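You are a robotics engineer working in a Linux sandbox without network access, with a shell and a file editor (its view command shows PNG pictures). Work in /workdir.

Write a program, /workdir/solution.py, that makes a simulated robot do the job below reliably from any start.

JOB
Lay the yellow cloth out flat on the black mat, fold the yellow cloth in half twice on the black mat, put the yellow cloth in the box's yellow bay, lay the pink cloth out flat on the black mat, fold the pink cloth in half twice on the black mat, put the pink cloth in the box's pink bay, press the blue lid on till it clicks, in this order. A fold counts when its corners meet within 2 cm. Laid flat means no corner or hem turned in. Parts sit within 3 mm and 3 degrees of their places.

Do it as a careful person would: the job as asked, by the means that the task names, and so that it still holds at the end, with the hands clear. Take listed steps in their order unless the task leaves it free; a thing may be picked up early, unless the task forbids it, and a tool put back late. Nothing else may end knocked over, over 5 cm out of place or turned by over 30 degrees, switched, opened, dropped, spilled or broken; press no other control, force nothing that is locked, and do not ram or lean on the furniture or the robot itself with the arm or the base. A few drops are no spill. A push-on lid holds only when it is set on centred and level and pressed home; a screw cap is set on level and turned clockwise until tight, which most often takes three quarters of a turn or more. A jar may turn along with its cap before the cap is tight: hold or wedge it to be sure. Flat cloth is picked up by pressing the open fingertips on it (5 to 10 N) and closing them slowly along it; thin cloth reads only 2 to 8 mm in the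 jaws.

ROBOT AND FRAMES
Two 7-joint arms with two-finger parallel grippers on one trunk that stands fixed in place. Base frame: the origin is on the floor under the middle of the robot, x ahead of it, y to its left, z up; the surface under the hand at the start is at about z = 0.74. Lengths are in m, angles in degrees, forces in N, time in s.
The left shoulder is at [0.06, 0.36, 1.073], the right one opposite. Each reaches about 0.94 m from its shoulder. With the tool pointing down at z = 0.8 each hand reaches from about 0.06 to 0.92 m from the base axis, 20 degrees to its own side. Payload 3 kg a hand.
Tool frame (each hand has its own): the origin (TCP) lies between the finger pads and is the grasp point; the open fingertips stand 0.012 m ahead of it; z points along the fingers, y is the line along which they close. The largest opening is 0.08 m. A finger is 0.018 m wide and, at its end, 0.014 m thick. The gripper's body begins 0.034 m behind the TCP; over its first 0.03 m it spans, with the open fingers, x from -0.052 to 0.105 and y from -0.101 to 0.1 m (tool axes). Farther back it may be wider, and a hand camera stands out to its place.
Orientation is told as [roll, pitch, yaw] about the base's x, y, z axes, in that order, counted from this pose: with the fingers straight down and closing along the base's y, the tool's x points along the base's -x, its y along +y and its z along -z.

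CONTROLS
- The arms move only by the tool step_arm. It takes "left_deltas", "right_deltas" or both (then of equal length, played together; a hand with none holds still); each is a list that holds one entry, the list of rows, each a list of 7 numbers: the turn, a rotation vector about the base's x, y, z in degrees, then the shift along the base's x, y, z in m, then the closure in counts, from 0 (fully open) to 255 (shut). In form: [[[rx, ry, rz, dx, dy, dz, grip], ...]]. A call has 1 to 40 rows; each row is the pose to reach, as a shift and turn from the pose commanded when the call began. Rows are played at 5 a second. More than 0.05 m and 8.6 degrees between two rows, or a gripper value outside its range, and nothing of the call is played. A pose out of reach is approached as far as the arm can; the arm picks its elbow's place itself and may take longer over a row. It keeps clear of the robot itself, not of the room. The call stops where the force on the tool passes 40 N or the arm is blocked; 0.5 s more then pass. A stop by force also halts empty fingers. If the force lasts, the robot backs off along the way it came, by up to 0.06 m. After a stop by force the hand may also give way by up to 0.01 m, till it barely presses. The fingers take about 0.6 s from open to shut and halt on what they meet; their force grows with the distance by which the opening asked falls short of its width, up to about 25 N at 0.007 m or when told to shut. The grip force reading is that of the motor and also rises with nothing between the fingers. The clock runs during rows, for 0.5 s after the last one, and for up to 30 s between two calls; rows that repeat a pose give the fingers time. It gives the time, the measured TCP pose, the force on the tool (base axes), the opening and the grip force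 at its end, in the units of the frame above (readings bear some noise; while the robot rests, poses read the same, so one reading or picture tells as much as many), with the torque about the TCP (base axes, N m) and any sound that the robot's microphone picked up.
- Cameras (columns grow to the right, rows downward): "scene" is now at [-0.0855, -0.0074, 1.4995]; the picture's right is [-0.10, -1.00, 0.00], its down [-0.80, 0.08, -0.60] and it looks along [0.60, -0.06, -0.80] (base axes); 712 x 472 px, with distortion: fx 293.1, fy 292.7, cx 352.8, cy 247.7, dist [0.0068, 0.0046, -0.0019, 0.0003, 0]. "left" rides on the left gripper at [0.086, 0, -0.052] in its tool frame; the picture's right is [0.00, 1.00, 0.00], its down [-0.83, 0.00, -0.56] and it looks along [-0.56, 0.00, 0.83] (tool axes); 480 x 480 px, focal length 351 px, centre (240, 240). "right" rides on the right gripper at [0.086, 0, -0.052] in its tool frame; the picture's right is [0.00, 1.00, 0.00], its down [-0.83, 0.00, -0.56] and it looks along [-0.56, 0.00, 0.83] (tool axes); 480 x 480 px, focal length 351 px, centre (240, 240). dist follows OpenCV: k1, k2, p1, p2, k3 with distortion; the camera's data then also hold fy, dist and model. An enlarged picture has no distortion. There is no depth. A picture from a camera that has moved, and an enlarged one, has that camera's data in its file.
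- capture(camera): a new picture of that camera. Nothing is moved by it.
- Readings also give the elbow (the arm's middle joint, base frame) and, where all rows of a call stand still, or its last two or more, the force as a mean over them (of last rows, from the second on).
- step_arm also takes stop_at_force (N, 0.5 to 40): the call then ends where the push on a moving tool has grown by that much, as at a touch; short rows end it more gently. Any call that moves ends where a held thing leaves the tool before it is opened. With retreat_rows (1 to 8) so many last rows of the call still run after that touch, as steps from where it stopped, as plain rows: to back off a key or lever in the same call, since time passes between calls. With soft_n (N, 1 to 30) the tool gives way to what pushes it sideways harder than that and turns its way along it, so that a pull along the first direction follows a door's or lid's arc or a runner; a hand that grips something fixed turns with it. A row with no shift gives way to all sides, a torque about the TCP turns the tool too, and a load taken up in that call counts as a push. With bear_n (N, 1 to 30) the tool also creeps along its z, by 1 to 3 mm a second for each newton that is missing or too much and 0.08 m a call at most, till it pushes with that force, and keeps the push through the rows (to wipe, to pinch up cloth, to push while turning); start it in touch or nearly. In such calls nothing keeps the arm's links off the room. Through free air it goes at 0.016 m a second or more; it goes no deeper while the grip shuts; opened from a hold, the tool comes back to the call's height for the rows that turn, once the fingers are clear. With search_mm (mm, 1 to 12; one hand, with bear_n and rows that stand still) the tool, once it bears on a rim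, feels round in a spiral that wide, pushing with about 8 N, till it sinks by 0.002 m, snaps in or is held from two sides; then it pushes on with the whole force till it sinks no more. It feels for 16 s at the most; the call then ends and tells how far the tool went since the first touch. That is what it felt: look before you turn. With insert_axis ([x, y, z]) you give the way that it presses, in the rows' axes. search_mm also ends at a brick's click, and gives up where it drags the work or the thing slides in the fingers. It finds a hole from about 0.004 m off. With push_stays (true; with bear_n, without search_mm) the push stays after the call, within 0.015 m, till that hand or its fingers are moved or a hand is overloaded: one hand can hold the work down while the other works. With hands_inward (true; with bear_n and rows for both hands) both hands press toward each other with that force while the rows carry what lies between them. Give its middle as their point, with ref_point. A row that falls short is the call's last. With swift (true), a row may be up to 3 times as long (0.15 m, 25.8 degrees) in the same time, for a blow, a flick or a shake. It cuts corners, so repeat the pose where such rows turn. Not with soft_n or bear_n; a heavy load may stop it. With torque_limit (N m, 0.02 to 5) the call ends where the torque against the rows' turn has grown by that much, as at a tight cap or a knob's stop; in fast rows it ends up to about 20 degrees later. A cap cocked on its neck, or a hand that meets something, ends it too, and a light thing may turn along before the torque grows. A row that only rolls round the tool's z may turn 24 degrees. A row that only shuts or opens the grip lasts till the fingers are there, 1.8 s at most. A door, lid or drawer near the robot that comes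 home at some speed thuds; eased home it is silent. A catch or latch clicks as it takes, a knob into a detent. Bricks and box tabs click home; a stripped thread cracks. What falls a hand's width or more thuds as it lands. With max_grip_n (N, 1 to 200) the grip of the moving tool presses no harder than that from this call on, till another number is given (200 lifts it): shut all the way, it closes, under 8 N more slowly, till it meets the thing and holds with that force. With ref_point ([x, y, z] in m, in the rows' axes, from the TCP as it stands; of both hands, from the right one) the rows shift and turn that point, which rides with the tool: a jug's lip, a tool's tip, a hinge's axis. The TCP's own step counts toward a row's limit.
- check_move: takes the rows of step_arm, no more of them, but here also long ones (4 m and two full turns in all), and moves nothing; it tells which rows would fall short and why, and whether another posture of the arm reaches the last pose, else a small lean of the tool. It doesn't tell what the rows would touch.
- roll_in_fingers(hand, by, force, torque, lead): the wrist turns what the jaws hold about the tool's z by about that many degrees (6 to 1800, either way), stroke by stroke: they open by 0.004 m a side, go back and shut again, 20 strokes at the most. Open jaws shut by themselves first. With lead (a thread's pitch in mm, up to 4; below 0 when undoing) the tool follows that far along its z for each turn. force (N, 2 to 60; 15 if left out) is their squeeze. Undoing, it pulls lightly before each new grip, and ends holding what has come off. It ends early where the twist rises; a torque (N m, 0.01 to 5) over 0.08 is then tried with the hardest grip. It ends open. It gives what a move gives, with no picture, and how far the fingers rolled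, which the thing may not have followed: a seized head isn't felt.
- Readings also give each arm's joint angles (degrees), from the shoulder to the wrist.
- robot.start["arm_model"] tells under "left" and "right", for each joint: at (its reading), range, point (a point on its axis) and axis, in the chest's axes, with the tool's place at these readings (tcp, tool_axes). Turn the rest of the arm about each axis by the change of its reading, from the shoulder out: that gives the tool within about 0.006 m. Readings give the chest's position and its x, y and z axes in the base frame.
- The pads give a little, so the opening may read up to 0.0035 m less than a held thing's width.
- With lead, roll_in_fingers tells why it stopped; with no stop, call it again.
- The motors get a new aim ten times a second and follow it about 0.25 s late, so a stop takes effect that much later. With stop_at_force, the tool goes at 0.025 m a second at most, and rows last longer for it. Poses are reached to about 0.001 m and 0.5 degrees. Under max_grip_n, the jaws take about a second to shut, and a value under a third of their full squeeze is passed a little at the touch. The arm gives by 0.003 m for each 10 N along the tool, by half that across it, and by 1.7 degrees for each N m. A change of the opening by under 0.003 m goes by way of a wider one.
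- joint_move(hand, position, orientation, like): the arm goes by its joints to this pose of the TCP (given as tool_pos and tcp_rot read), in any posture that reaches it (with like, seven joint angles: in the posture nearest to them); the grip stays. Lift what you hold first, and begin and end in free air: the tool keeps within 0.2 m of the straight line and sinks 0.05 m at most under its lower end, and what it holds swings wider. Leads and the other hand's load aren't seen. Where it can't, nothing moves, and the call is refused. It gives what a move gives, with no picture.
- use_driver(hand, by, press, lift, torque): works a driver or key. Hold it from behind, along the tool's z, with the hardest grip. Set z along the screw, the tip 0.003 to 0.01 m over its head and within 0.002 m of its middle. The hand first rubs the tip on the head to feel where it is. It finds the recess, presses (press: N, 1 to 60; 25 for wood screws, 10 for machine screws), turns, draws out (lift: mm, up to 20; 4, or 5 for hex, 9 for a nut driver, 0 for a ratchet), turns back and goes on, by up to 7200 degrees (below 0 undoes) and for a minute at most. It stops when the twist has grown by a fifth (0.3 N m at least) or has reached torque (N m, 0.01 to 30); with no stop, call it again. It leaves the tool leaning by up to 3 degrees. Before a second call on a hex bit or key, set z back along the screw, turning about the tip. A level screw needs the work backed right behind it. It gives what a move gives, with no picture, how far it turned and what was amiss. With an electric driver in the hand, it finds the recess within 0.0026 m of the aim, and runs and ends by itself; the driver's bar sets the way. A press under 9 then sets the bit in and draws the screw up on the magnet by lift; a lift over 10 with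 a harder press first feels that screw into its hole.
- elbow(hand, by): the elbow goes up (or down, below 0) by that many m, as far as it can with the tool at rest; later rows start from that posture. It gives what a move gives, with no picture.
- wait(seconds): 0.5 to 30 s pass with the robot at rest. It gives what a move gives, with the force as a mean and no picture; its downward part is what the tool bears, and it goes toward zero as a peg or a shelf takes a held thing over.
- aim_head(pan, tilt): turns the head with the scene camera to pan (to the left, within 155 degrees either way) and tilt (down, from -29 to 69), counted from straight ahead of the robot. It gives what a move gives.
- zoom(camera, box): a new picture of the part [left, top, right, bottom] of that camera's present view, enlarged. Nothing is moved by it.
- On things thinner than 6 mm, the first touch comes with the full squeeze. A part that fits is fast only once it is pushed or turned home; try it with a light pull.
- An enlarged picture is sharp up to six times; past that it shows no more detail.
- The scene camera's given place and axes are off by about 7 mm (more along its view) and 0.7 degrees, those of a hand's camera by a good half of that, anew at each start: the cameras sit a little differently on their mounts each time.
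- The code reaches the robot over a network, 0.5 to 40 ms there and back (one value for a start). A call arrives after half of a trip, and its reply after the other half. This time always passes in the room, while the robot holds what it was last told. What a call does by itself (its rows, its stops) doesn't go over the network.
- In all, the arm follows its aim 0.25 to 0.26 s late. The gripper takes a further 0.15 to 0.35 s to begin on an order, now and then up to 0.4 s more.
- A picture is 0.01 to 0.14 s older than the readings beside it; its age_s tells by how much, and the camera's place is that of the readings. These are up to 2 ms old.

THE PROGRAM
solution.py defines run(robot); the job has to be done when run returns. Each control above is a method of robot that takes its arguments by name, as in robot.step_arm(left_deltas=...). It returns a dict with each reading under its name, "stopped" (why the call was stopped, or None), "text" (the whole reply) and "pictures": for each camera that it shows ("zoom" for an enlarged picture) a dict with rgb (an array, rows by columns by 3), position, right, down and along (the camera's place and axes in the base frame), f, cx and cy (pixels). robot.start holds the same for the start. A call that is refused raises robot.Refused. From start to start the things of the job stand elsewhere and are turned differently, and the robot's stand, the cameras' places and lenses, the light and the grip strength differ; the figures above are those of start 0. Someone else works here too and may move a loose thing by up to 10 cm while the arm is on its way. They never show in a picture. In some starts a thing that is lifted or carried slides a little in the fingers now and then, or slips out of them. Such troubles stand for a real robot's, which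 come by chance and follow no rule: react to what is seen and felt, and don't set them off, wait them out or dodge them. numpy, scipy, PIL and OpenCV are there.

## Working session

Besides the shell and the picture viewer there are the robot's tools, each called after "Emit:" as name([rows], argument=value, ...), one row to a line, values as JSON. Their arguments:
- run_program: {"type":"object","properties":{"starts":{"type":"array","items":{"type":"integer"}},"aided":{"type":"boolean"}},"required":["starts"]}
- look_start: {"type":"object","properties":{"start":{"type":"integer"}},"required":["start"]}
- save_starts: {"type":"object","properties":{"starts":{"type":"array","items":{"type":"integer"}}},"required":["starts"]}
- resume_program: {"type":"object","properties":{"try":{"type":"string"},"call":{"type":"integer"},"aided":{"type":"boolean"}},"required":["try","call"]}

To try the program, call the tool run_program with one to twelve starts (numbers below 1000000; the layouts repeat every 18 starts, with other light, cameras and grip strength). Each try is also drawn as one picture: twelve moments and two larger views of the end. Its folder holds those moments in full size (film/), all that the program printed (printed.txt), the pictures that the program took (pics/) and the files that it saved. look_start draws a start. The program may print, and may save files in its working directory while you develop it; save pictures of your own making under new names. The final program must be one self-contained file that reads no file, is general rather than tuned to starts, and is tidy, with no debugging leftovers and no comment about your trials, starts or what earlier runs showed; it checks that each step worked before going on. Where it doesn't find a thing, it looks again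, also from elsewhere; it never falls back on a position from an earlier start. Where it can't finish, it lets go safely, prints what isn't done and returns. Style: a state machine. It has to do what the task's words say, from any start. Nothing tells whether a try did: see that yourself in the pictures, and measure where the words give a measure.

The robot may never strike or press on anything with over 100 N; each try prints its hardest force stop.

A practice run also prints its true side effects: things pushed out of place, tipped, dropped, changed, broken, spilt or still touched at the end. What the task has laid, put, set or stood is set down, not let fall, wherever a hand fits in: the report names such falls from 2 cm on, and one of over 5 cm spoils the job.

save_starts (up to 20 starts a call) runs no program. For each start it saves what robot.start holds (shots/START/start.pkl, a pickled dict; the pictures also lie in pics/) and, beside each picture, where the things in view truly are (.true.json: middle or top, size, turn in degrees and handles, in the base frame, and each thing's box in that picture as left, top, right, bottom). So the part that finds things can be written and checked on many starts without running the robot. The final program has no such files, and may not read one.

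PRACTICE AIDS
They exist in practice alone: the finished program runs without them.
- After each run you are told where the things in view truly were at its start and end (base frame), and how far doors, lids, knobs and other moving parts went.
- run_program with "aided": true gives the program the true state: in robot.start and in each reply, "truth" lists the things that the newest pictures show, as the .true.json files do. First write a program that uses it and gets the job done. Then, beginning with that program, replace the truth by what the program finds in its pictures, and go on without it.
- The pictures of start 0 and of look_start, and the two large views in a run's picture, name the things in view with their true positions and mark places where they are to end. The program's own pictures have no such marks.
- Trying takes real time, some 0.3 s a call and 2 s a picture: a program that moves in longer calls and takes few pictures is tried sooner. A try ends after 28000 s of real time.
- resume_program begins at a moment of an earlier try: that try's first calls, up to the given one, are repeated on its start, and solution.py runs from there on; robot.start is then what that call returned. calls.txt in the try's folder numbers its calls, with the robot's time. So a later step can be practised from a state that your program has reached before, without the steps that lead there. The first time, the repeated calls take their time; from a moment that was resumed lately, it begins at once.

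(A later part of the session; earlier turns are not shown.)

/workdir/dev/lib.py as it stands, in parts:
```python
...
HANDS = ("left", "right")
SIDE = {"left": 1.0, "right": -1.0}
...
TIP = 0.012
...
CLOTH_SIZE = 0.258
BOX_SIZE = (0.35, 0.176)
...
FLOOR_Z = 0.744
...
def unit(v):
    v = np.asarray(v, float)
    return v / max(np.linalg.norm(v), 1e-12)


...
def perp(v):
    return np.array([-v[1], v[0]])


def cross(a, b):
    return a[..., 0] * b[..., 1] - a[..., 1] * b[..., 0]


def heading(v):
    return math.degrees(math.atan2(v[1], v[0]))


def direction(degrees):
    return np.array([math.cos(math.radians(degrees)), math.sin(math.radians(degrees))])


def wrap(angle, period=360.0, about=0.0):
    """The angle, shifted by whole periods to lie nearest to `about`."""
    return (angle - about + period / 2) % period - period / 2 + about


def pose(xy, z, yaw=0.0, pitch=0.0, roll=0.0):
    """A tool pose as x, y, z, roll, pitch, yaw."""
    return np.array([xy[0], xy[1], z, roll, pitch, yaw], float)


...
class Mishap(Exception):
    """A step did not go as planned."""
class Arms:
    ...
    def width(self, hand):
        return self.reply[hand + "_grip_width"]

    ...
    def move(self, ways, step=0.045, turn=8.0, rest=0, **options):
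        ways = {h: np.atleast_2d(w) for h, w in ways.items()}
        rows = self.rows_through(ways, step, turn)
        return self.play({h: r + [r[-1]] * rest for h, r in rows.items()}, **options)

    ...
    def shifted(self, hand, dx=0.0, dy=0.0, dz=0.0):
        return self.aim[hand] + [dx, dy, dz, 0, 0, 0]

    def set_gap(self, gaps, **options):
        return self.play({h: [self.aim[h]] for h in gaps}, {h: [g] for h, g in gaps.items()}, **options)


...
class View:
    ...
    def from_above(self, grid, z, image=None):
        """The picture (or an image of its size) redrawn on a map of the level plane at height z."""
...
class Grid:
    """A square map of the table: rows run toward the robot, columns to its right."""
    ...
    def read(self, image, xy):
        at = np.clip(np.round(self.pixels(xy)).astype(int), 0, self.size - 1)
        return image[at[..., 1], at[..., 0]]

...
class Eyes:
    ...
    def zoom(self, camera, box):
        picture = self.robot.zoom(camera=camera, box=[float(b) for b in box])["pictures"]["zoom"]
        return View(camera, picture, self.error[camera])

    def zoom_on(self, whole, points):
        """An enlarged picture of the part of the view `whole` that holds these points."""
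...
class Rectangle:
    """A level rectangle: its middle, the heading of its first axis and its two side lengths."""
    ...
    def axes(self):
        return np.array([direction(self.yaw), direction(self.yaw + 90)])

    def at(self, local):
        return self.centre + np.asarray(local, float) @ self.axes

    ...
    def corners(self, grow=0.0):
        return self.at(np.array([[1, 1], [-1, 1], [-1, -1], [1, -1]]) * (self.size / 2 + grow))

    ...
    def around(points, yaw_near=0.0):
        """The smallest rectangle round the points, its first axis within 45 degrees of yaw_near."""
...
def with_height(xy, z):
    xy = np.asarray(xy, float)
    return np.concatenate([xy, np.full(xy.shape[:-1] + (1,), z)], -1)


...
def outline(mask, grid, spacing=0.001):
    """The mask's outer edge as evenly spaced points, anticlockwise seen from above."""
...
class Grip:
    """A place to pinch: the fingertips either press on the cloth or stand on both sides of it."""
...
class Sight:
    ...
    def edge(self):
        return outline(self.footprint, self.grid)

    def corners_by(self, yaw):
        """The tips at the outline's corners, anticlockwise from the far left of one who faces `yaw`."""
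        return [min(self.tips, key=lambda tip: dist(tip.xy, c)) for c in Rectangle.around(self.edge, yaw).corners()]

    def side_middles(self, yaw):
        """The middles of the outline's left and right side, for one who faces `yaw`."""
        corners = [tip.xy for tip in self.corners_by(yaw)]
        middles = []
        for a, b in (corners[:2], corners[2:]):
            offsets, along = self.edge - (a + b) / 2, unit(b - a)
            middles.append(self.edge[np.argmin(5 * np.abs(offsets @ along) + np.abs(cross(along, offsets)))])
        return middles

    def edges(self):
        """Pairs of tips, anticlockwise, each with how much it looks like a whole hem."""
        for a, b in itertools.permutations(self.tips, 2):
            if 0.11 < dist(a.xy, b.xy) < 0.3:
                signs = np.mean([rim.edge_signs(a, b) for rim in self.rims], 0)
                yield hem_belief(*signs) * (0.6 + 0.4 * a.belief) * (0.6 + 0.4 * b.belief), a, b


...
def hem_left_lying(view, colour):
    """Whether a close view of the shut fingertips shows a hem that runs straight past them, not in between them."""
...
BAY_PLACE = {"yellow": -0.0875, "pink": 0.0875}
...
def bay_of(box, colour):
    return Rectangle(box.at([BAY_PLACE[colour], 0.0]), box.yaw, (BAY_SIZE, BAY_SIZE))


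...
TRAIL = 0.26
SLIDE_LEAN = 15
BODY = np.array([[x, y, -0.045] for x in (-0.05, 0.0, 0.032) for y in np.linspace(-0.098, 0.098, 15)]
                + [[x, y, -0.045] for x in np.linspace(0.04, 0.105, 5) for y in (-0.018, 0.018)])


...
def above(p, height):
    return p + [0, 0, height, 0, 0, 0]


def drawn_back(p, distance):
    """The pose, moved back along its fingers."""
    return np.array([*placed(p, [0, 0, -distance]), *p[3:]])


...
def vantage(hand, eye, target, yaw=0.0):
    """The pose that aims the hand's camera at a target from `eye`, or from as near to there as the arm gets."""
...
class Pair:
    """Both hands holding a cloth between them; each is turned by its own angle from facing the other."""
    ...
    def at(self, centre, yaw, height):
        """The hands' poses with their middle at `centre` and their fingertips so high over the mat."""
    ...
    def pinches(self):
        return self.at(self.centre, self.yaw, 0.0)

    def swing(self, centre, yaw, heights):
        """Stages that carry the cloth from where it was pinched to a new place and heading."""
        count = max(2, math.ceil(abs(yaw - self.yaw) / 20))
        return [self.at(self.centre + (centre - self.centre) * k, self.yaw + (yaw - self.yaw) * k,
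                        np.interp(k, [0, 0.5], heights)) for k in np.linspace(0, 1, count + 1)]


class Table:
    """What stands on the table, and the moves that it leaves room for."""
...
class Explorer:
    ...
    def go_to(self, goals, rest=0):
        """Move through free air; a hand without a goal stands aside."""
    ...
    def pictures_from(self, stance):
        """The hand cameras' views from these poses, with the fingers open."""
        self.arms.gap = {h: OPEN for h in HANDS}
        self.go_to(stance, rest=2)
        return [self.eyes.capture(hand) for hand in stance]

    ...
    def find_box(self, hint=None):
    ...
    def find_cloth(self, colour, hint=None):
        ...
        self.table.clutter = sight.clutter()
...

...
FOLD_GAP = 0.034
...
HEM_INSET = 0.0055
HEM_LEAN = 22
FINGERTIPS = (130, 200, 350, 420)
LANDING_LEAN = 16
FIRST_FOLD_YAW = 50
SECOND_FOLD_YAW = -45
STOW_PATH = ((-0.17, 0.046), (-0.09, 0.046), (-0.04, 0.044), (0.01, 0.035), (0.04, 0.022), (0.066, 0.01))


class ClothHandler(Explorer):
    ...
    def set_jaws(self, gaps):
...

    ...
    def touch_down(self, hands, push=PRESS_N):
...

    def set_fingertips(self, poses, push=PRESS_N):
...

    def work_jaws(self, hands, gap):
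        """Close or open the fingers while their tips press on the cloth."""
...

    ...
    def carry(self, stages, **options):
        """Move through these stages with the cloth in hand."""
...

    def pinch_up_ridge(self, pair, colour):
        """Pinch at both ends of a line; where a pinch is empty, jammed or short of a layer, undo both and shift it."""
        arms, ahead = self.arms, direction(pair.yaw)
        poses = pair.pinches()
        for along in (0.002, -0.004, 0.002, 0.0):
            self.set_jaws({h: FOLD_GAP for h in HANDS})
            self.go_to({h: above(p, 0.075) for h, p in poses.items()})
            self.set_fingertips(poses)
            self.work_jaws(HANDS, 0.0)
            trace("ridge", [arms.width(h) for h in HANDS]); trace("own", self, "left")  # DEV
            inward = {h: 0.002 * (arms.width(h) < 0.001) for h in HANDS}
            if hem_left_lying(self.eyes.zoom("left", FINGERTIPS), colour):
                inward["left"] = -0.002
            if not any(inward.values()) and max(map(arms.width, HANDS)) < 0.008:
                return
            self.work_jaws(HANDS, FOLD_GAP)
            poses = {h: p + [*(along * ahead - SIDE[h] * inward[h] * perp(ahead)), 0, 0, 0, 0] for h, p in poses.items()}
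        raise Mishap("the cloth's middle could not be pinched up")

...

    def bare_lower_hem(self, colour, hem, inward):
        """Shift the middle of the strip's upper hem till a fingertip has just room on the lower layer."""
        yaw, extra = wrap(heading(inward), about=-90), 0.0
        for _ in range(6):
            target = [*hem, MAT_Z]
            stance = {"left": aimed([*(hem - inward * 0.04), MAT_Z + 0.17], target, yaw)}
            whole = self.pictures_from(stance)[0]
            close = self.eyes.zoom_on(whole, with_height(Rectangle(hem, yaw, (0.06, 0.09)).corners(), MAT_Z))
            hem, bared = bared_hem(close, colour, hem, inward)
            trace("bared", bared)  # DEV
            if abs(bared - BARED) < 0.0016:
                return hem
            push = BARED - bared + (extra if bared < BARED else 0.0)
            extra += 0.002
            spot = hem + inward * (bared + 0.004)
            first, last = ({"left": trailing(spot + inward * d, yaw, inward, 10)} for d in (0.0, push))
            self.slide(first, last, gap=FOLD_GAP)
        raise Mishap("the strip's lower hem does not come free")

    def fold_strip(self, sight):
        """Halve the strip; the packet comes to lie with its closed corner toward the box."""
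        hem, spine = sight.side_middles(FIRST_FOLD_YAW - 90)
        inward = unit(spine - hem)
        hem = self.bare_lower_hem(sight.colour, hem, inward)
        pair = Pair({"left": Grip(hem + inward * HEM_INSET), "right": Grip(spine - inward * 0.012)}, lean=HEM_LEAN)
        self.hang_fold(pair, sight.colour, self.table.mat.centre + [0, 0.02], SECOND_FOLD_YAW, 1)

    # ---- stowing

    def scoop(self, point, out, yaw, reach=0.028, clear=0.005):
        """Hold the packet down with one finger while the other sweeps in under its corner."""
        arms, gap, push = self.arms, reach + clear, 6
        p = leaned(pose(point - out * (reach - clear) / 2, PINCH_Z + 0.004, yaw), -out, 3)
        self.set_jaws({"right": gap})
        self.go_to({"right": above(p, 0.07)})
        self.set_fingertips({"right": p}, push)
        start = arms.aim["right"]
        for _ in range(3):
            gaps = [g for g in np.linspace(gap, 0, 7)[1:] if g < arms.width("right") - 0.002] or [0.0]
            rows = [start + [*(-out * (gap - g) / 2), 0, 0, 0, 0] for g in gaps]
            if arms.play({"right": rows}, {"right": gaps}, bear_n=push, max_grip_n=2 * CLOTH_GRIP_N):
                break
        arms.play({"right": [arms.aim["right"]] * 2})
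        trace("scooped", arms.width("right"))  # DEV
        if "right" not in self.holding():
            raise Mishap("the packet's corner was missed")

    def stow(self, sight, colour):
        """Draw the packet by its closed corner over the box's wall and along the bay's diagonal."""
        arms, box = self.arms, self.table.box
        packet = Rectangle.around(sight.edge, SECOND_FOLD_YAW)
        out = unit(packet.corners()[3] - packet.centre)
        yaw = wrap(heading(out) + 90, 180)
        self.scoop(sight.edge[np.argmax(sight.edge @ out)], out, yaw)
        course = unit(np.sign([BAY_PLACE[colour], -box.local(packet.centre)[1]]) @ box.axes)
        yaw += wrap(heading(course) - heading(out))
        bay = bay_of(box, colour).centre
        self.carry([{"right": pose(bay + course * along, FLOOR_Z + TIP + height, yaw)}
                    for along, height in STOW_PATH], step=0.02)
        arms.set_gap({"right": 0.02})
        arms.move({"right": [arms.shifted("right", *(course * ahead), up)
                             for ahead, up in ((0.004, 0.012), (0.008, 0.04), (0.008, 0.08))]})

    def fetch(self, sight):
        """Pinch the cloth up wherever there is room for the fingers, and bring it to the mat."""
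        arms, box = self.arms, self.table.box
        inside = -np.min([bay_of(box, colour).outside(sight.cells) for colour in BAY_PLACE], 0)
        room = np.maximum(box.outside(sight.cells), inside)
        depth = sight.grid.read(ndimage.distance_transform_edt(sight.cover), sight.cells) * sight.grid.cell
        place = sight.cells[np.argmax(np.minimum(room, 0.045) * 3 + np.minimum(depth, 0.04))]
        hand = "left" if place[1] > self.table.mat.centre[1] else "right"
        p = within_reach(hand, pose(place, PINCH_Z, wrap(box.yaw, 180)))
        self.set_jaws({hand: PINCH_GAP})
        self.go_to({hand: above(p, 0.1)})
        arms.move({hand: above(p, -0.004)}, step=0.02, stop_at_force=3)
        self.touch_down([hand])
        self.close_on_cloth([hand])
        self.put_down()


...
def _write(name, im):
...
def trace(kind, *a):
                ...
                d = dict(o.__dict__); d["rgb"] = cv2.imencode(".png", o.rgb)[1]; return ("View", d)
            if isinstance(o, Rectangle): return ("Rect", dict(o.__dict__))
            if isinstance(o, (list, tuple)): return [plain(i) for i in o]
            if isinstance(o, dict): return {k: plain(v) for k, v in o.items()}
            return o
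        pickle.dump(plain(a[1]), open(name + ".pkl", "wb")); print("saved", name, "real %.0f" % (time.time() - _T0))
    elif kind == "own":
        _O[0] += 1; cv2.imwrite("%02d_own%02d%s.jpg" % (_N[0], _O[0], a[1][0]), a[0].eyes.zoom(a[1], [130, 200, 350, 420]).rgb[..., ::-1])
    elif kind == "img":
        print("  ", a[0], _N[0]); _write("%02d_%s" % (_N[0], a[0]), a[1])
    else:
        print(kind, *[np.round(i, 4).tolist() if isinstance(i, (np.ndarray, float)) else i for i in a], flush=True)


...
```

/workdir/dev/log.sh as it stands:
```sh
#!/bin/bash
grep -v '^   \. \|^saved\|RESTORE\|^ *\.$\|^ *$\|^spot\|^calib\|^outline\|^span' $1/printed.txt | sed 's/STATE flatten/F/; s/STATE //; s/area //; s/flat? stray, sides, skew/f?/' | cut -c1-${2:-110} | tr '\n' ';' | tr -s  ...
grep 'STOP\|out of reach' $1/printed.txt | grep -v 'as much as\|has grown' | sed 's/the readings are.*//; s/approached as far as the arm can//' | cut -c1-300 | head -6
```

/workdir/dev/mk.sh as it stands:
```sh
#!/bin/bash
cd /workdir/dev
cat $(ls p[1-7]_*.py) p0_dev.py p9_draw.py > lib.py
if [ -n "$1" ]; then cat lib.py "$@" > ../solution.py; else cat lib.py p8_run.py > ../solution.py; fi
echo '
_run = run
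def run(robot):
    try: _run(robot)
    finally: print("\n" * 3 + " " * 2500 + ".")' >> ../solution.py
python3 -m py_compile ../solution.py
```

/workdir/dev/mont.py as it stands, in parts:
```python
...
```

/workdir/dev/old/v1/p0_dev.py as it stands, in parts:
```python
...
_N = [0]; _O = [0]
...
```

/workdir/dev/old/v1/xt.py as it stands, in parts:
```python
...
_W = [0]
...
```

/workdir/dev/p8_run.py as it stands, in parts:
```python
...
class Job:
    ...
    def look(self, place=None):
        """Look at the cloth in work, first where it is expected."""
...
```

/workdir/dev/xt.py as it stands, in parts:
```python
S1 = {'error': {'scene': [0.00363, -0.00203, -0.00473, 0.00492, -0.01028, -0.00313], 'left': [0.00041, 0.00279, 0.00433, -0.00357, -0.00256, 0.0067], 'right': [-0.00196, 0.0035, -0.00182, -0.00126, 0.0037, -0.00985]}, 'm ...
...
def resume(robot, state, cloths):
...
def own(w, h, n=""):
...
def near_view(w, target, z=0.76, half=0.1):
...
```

View /workdir/dev/m.png

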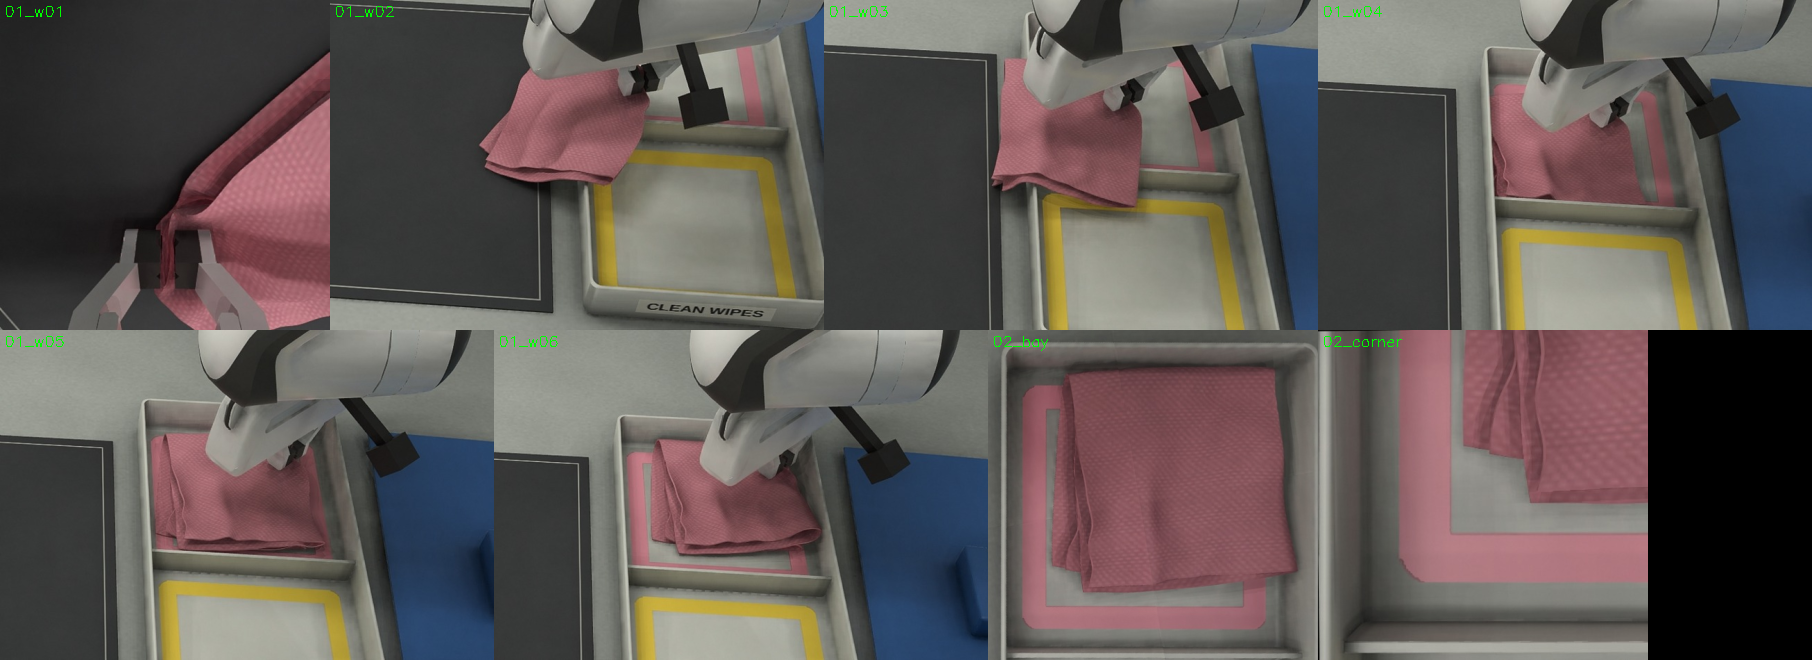

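```bash
cd /workdir/dev; python3 - <<'E'
import cv2,numpy as np
L=[("052","01_w02",(490,110),330),("052","01_w03",(975,150),824),("053","01_w02",(495,160),330),("053","01_w03",(1010,180),824),("053","01_w04",(1510,185),1318),("053","01_w05",(180,205),0),("053","01_w06",(675,210),494)]
o=[]
for r,n,(x,y),x0 in L:
    im=cv2.imread(f"../runs/{r}_start1/{n}.jpg"); s=472/330
    cx,cy=int((x-x0)*s),int(y*s)
    c=im[max(cy-90,0):cy+50,max(cx-45,0):cx+65]
    c=cv2.resize(c,(275,350),interpolation=cv2.INTER_CUBIC); c=np.clip((c.astype(float)-30)*1.6,0,255).astype(np.uint8); o.append(c)
cv2.imwrite("m.png",np.hstack(o))
E
```

```text
(no output)
```

View /workdir/dev/m.png

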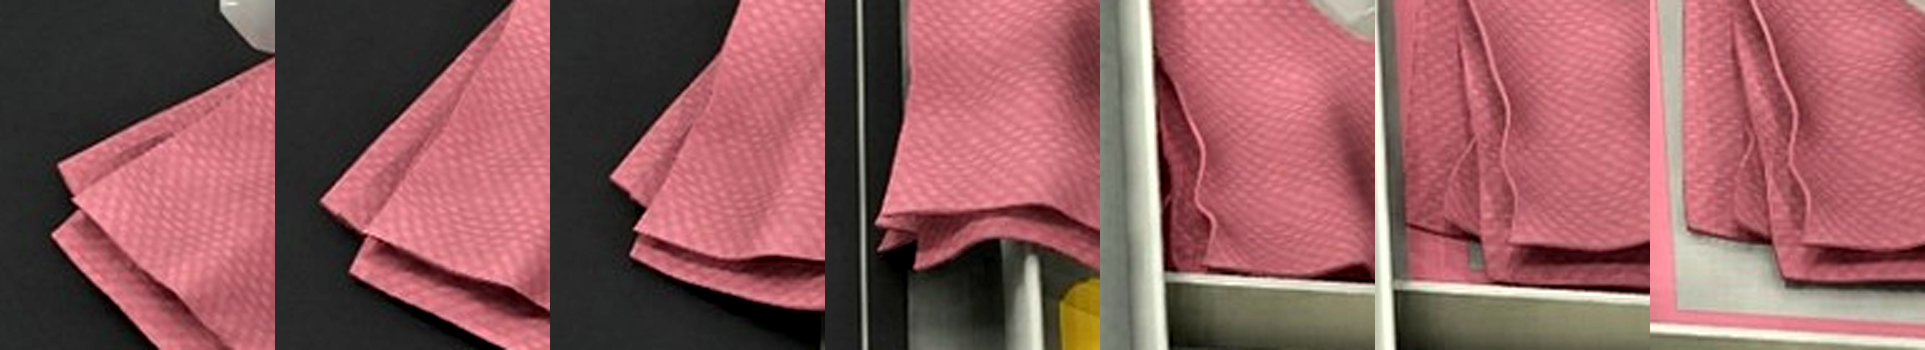

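```bash
cd /workdir/dev; cat >> e31.py <<'E'
def bay_corner(w, c):
    h = "right"; v = w.pictures_from({h: vantage(h, np.array([*c, 0.95]), [*c, 0.75])})[0]
    _write("%02d_corner" % _N[0], w.eyes.zoom_on(v, with_height(Rectangle(c, 0, (0.09, 0.09)).corners(), 0.75)).from_above(Grid(c, 0.045, 0.0002), 0.75))
def stow3(w, sight, colour, path, film=(), reach=0.028, step=0.02, side=0.0):
    arms, box, h = w.arms, w.table.box, "right"
    packet = Rectangle.around(sight.edge, SECOND_FOLD_YAW)
    out = packet.axes[0]; d = sight.edge - packet.at([0.06, side])
    point = sight.edge[np.argmin(5 * np.abs(cross(out, d)) + np.abs(d @ out))]
    yaw = wrap(heading(out) + 90, 180); w.scoop(point, out, yaw, reach=reach); own(w, h)
    course = -box.axes[1]; aside = box.axes[0] * np.sign(BAY_PLACE[colour])
    bay = bay_of(box, colour).centre + box.axes[0] * side
    tail = arms.aim[h][:2] - 0.08 * out
    for k, (a, b, height) in enumerate(path):
        goal = bay + course * a + aside * b
        for q in np.linspace(arms.aim[h][:2], goal, 30): tail = q + 0.08 * unit(tail - q)
        print("model heading", round(heading(goal - tail)))
        w.carry([{h: pose(goal, FLOOR_Z + TIP + height, yaw + wrap(heading(goal - tail) - heading(out)))}], step=step)
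        if k in film: near_view(w, goal - course * 0.05, 0.77, 0.12)
    arms.set_gap({h: 0.02})
    arms.move({h: [arms.shifted(h, dz=0.015), arms.shifted(h, dz=0.08)]})
    s = w.find_cloth(sight.colour, bay); trace("shape", "bay", s)
    bay_corner(w, bay + [0.05, 0.05])
E
cat > e32.py <<'E'
PATH = ((-0.25, 0.01, 0.015), (-0.17, 0.008, 0.03), (-0.115, 0, 0.07), (-0.06, 0, 0.07), (-0.01, 0, 0.06), (0.03, 0, 0.045), (0.052, 0, 0.028), (0.056, 0, 0.012))
def run(robot):
    job, w = resume(robot, S1, ["pink"])
    stow3(w, job.look(), "pink", PATH, (2, 3, 4, 5, 6))
E
./mk.sh p8_run.py xt.py e31.py e32.py
```

```text
(no output)
```

Emit:
resume_program(try="051_start1", call=317)

```text
start 1: the program ran to its end; ended at 392 s after 42 calls; force stops 0; side effects: none; picture: runs/054_start1/film.png
truly, at the start (base frame, m): yellow cloth middle [0.449, 0.402, 0.761]; black mat top [0.545, 0.07, 0.742], turned -90.0 degrees; box's yellow bay top [0.467, -0.205, 0.744], turned -90.0 degrees; pink cloth middle [0.72, 0.404, 0.755]; box's pink bay top [0.642, -0.205, 0.744], turned -90.0 degrees; blue lid middle [0.555, -0.412, 0.757], turned -93.0 degrees; grey wipe box middle [0.555, -0.205, 0.76], turned -90.0 degrees; folded work t-shirt middle [0.575, 0.728, 0.769], turned -89.0 degrees; folded work t-shirt middle [0.571, 0.718, 0.749], turned -91.0 degrees
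truly, at the end (base frame, m): yellow cloth middle [0.449, 0.402, 0.761]; black mat top [0.545, 0.07, 0.742], turned -90.0 degrees; box's yellow bay top [0.468, -0.206, 0.744], turned -90.0 degrees; pink cloth middle [0.64, -0.216, 0.75]; box's pink bay top [0.643, -0.207, 0.744], turned -90.0 degrees; blue lid middle [0.555, -0.412, 0.757], turned -93.0 degrees; grey wipe box middle [0.555, -0.206, 0.76], turned -90.0 degrees; folded work t-shirt middle [0.575, 0.728, 0.769], turned -89.0 degrees; folded work t-shirt middle [0.571, 0.718, 0.749], turned -91.0 degrees
                                                                                                                                                                                                                                                                                                                                                                                                                                                                                                                                                                                                                                                                                                                                                                                                                                                                                                                                                                                                                                                                                                                                                                                                                                                                                                                                                                                                                                                                                                                                                                                                                                                                                                                                                                                                                                                                                             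                                                                                                                                                                                                                                                                                                                                                                                                                                                                                                                                                                                                                                                                                                     .
```

```bash
cd /workdir/dev; d=$(ls -d ../runs/* | tail -1); ./log.sh $d; python3 mont.py 4 330 $d/*.jpg
```

```text
 0.0154 [0.1263 0.1318] yaw 42 fill 0.926 at [0.553 0.068];scooped 0.0031;model heading -18;model heading -60;model heading -79;model heading -84;model heading -87;model heading -88;model heading -89;model heading -89;
```

View /workdir/dev/m.png

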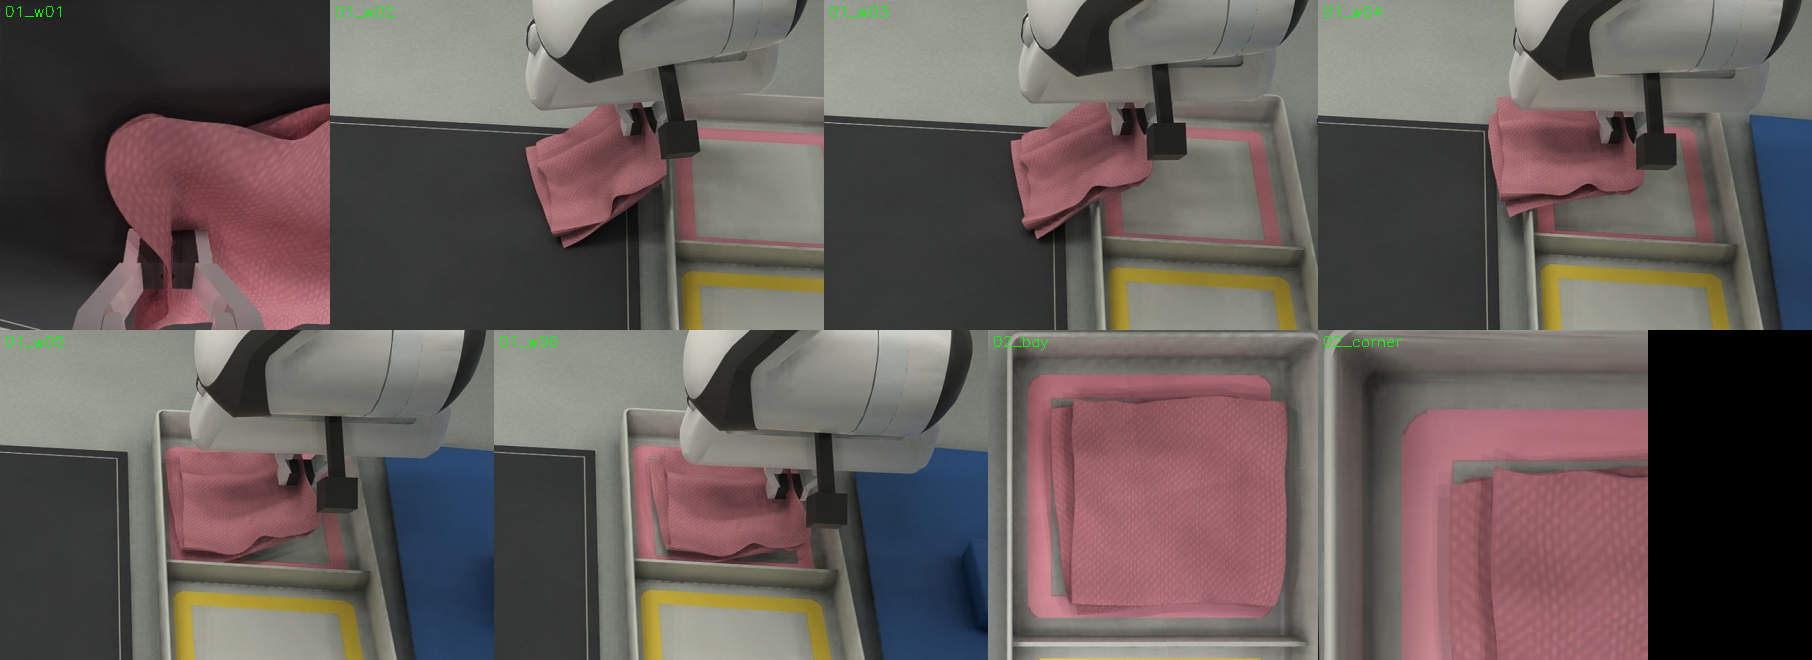

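```bash
cd /workdir/dev; python3 - <<'E'
s=open('p5_hands.py').read()
a=s.index('    def stow(self'); b=s.index('    def fetch(self')
s=s[:a]+'''    def stow(self, sight, colour):
        """Draw the packet by the middle of its last fold over the box's wall and into the bay."""
        arms = self.arms
        packet = Rectangle.around(sight.edge, SECOND_FOLD_YAW)
        out = packet.axes[0]
        self.scoop(sight.edge_toward(packet.centre, out), out, wrap(heading(out) + 90, 180))
        self.carry([{"right": p} for p in self.table.plan_stow(arms.aim["right"], out, colour)], step=0.025)
        arms.set_gap({"right": 0.02})
        arms.move({"right": [arms.shifted("right", dz=0.015), arms.shifted("right", dz=0.08)]})

'''+s[b:]
s=s.replace('STOW_PATH = ((-0.17, 0.046), (-0.09, 0.046), (-0.04, 0.044), (0.01, 0.035), (0.04, 0.022), (0.066, 0.01))\n','')
s=s.replace('''while the other sweeps in under its corner."""''','''while the other sweeps in under its edge."""''').replace("the packet's corner was missed","the packet's edge was missed")
a=s.index('    def pinch_up_ridge'); b=s.index('    def bare_lower_hem')
s=s[:a]+'''    def pinch_up_ridge(self, pair, colour, strokes):
        """Gather the cloth at both ends of a line; if a pinch is empty, jammed or short of a layer, shift it."""
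        arms, ahead = self.arms, direction(pair.yaw)
        poses = pair.pinches()
        for along in (0.002, -0.004, 0.002, 0.0):
            self.set_jaws({h: FOLD_GAP for h in HANDS})
            self.go_to({h: above(p, 0.075) for h, p in poses.items()})
            self.set_fingertips(poses)
            for _ in range(strokes - 1):
                self.work_jaws(HANDS, 0.01)
                arms.move({h: drawn_back(arms.aim[h], 0.003) for h in HANDS})
                arms.set_gap({h: FOLD_GAP for h in HANDS})
                self.touch_down(HANDS)
            self.work_jaws(HANDS, 0.0)
            trace("ridge", [arms.width(h) for h in HANDS]); trace("own", self, "left")  # DEV
            inward = {h: 0.002 * (arms.width(h) < 0.001) for h in HANDS}
            if hem_left_lying(self.eyes.zoom("left", FINGERTIPS), colour):
                inward["left"] = -0.002
            if not any(inward.values()) and max(map(arms.width, HANDS)) < 0.009:
                return
            self.work_jaws(HANDS, FOLD_GAP)
            poses = {h: p + [*(along * ahead - SIDE[h] * inward[h] * perp(ahead)), 0, 0, 0, 0] for h, p in poses.items()}
        raise Mishap("the cloth's middle could not be pinched up")

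    def hang_fold(self, pair, centre, yaw, way, run_up):
        """Lift the pinched middle line so that the cloth's halves hang, and trail them down on the mat."""
        arms, half = self.arms, CLOTH_SIZE / 2
        forward = way * direction(yaw)
        crease = centre + forward * half / 2
        self.carry([pair.at(pair.centre, pair.yaw, half + 0.015)], step=0.03)
        trace("hang", self)  # DEV
        self.carry(pair.swing(crease - forward * (half + run_up), yaw, (half + 0.015,) * 2)[1:], rest=3)
        self.carry([pair.at(crease - forward * short, yaw, height)
                    for short, height in ((run_up - 0.04, 0.028), (0.008, 0.016), (0.006, 0.008))], step=0.025)
        arms.set_gap({h: 0.03 for h in HANDS})
        arms.move({h: [arms.shifted(h, *(forward * ahead), up) for ahead, up in ((0.008, 0.012), (0.015, 0.08))]
                   for h in HANDS})

    def fold_square(self, sight):
        """Halve the flat cloth; the strip comes to lie aslant, with its open side to the left."""
        left, right = sight.side_middles(0)
        across = unit(left - right)
        pair = Pair({"left": Grip(left - across * 0.012), "right": Grip(right + across * 0.012)})
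        self.pinch_up_ridge(pair, sight.colour, strokes=1)
        self.hang_fold(pair, self.table.mat.centre + [0, 0.008], FIRST_FOLD_YAW, -1, run_up=0.06)

'''+s[b:]
a=s.index('        pair = Pair({"left": Grip(hem + inward * HEM_INSET)'); b=s.index('    # ---- stowing')
s=s[:a]+'''        spare = -BEND_ALLOWANCE * direction(heading(inward) + 90)
        pair = Pair({"left": Grip(hem + inward * HEM_INSET + spare), "right": Grip(spine - inward * 0.012 + spare)},
                    lean=HEM_LEAN)
        self.pinch_up_ridge(pair, sight.colour, strokes=2)
        self.hang_fold(pair, self.table.mat.centre + [0.005, 0.01], SECOND_FOLD_YAW, 1, run_up=0.095)

'''+s[b:]
s=s.replace("HEM_LEAN = 22\n","HEM_LEAN = 22\nBEND_ALLOWANCE = 0.003\n").replace("the packet comes to lie with its closed corner toward the box","the packet comes to lie with this fold toward the box")
open('p5_hands.py','w').write(s)

s=open('p2_cloth.py').read()
a=s.index('    def side_middles'); b=s.index('    def edges(self)')
s=s[:a]+'''    def edge_toward(self, place, course):
        """Where a line from a place on the cloth meets its outline."""
        offsets = self.edge - place
        return self.edge[np.argmin(np.abs(cross(course, offsets)) + (offsets @ course < 0))]

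    def side_middles(self, yaw):
        """The middles of the outline's left and right side, for one who faces `yaw`."""
        corners = [tip.xy for tip in self.corners_by(yaw)]
        sides = [((a + b) / 2, -perp(unit(b - a))) for a, b in (corners[:2], corners[2:])]
        return [self.edge_toward(middle - 0.04 * out, out) for middle, out in sides]

'''+s[b:]
open('p2_cloth.py','w').write(s)

s=open('p4_plan.py').read()
s=s.replace("SLIDE_LEAN = 15\n","SLIDE_LEAN = 15\nTRAILER = 0.08\nSTOW_HEIGHTS = ((-0.22, 0.015), (-0.17, 0.035), (-0.12, 0.07), (-0.06, 0.07), (-0.01, 0.06), (0.03, 0.045), (0.05, 0.028))\n")
s+='''
    def plan_stow(self, held, out, colour):
        """Poses that tow a packet, held by its side that faces `out`, squarely over the box's wall into its bay."""
        bay, course = bay_of(self.box, colour), -self.box.axes[1]
        course = course * np.sign(course @ (bay.centre - self.mat.centre))
        tail, facing, poses = held[:2] - TRAILER * out, heading(out), []
        while not poses or along < STOW_HEIGHTS[-1][0]:
            target = bay.centre + course * ((tail - bay.centre) @ course + 0.045)
            swerve = wrap(heading(target - tail) - facing)
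            facing += np.clip(swerve, -8, 8)
            tail = tail + direction(facing) * np.interp(abs(swerve), [8, 30], [0.015, 0.003])
            place = tail + TRAILER * direction(facing)
            along = (place - bay.centre) @ course
            place = place - course * max(along - STOW_HEIGHTS[-1][0], 0.0)
            poses.append(pose(place, FLOOR_Z + TIP + np.interp(along, *zip(*STOW_HEIGHTS)), held[5] + facing - heading(out)))
        return poses + [poses[-1] + [*(0.003 * course), -0.016, 0, 0, 0]]
'''
open('p4_plan.py','w').write(s)
s=open('p0_dev.py').read()
s=s.replace('''    elif kind == "img":''','''    elif kind == "hang":
        if a[0].arms.aim["left"][1] - a[0].arms.aim["right"][1] < 0.14: _write("%02d_hang" % _N[0], a[0].eyes.zoom("left", [90, 30, 390, 330]).rgb)
    elif kind == "img":''')
open('p0_dev.py','w').write(s)
E
./mk.sh; cat > t2.py <<'E'
from lib import *
t=Table(Rectangle((0.544,0.07),0,(.33,.33)),Rectangle((0.555,-0.205),0,BOX_SIZE))
for c in BAY_PLACE:
    ps=t.plan_stow(pose((0.585,0.045),0.758,45),direction(-45),c)
    print(c,len(ps),[(int(p[0]*1000),int(p[1]*1000),int(p[2]*1000),int(p[5])) for p in ps[::2]+ps[-1:]])
E
python3 t2.py
cat > e32.py <<'E'
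def run(robot):
    job, w = resume(robot, S1, ["pink"])
    s = job.look(); w.stow(s, "yellow"); bay = bay_of(w.table.box, "yellow").centre
    w.table.box = w.find_box(w.table.box)
    s = w.find_cloth("pink", bay); trace("shape", "bay", s); bay_corner(w, bay + [0.05, 0.05])
E
./mk.sh p8_run.py xt.py e31.py e32.py
```

```text
yellow 30 [(578, 35, 771, 37), (561, 19, 771, 21), (540, 8, 773, 5), (517, 3, 775, -11), (494, 5, 774, -27), (467, 7, 774, -43), (444, -12, 781, -43), (446, -50, 801, -27), (455, -85, 826, -14), (461, -117, 826, -6), (464, -147, 825, -2), (466, -178, 819, -1), (466, -208, 811, 0), (467, -238, 798, 0), (467, -255, 784, 0), (467, -258, 768, 0)]
pink 24 [(597, 49, 771, 53), (630, 52, 771, 65), (651, 28, 771, 57), (664, -3, 778, 46), (664, -41, 795, 30), (656, -77, 821, 16), (649, -110, 826, 7), (645, -140, 826, 3), (643, -170, 820, 1), (643, -200, 813, 0), (642, -230, 802, 0), (642, -255, 784, 0), (642, -258, 768, 0)]
```

Emit:
resume_program(try="051_start1", call=317)

```text
start 1: the program ran to its end; ended at 392 s after 25 calls; force stops 0; side effects: none; picture: runs/055_start1/film.png
truly, at the start (base frame, m): yellow cloth middle [0.449, 0.402, 0.761]; black mat top [0.545, 0.07, 0.742], turned -90.0 degrees; box's yellow bay top [0.467, -0.205, 0.744], turned -90.0 degrees; pink cloth middle [0.72, 0.404, 0.755]; box's pink bay top [0.642, -0.205, 0.744], turned -90.0 degrees; blue lid middle [0.555, -0.412, 0.757], turned -93.0 degrees; grey wipe box middle [0.555, -0.205, 0.76], turned -90.0 degrees; folded work t-shirt middle [0.575, 0.728, 0.769], turned -89.0 degrees; folded work t-shirt middle [0.571, 0.718, 0.749], turned -91.0 degrees
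truly, at the end (base frame, m): yellow cloth middle [0.449, 0.402, 0.761]; black mat top [0.545, 0.07, 0.742], turned -90.0 degrees; box's yellow bay top [0.467, -0.205, 0.744], turned -90.0 degrees; pink cloth middle [0.467, -0.211, 0.75]; box's pink bay top [0.642, -0.205, 0.744], turned -90.0 degrees; blue lid middle [0.555, -0.412, 0.757], turned -93.0 degrees; grey wipe box middle [0.555, -0.205, 0.76], turned -90.0 degrees; folded work t-shirt middle [0.575, 0.728, 0.769], turned -89.0 degrees; folded work t-shirt middle [0.571, 0.718, 0.749], turned -91.0 degrees
                                                                                                                                                                                                                                                                                                                                                                                                                                                                                                                                                                                                                                                                                                                                                                                                                                                                                                                                                                                                                                                                                                                                                                                                                                                                                                                                                                                                                                                                                                                                                                                                                                                                                                                                                                                                                                                                                            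                                                                                                                                                                                                                                                                                                                                                                                                                                                                                                                                                                                                                                                                                                      .
```

```bash
cd /workdir/dev; d=$(ls -d ../runs/* | tail -1); ./log.sh $d; python3 mont.py 4 400 $d/*.jpg; grep "^   \. " $d/printed.txt | sed 's/.* R /R /' | cut -c1-100 | sed -n 5,10p
```

```text
 0.0154 [0.1265 0.1317] yaw 42 fill 0.925 at [0.553 0.068];scooped 0.003;

R [0.58, 0.038, 0.757] [3, 0, 42] F[2, -2, 6] w0.0148 g5 {'bear_n': 6, 'max_grip_n': 18} 
R [0.58, 0.037, 0.757] [3, 0, 42] F[3, -2, 6] w0.0030 g33  
R [0.465, -0.257, 0.766] [0, 0, 0] F[0, 0, 0] w0.0030 g16  
R [0.465, -0.257, 0.766] [0, 0, 0] F[-1, 0, 0] w0.0201 g0  
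R [0.467, -0.257, 0.846] [0, 0, 0] F[0, 0, 1] w0.0201 g0  
R [0.597, -0.203, 1.042] [0, 34, 0] F[0, 0, 0] w0.0800 g0 {'swift': True} 
```

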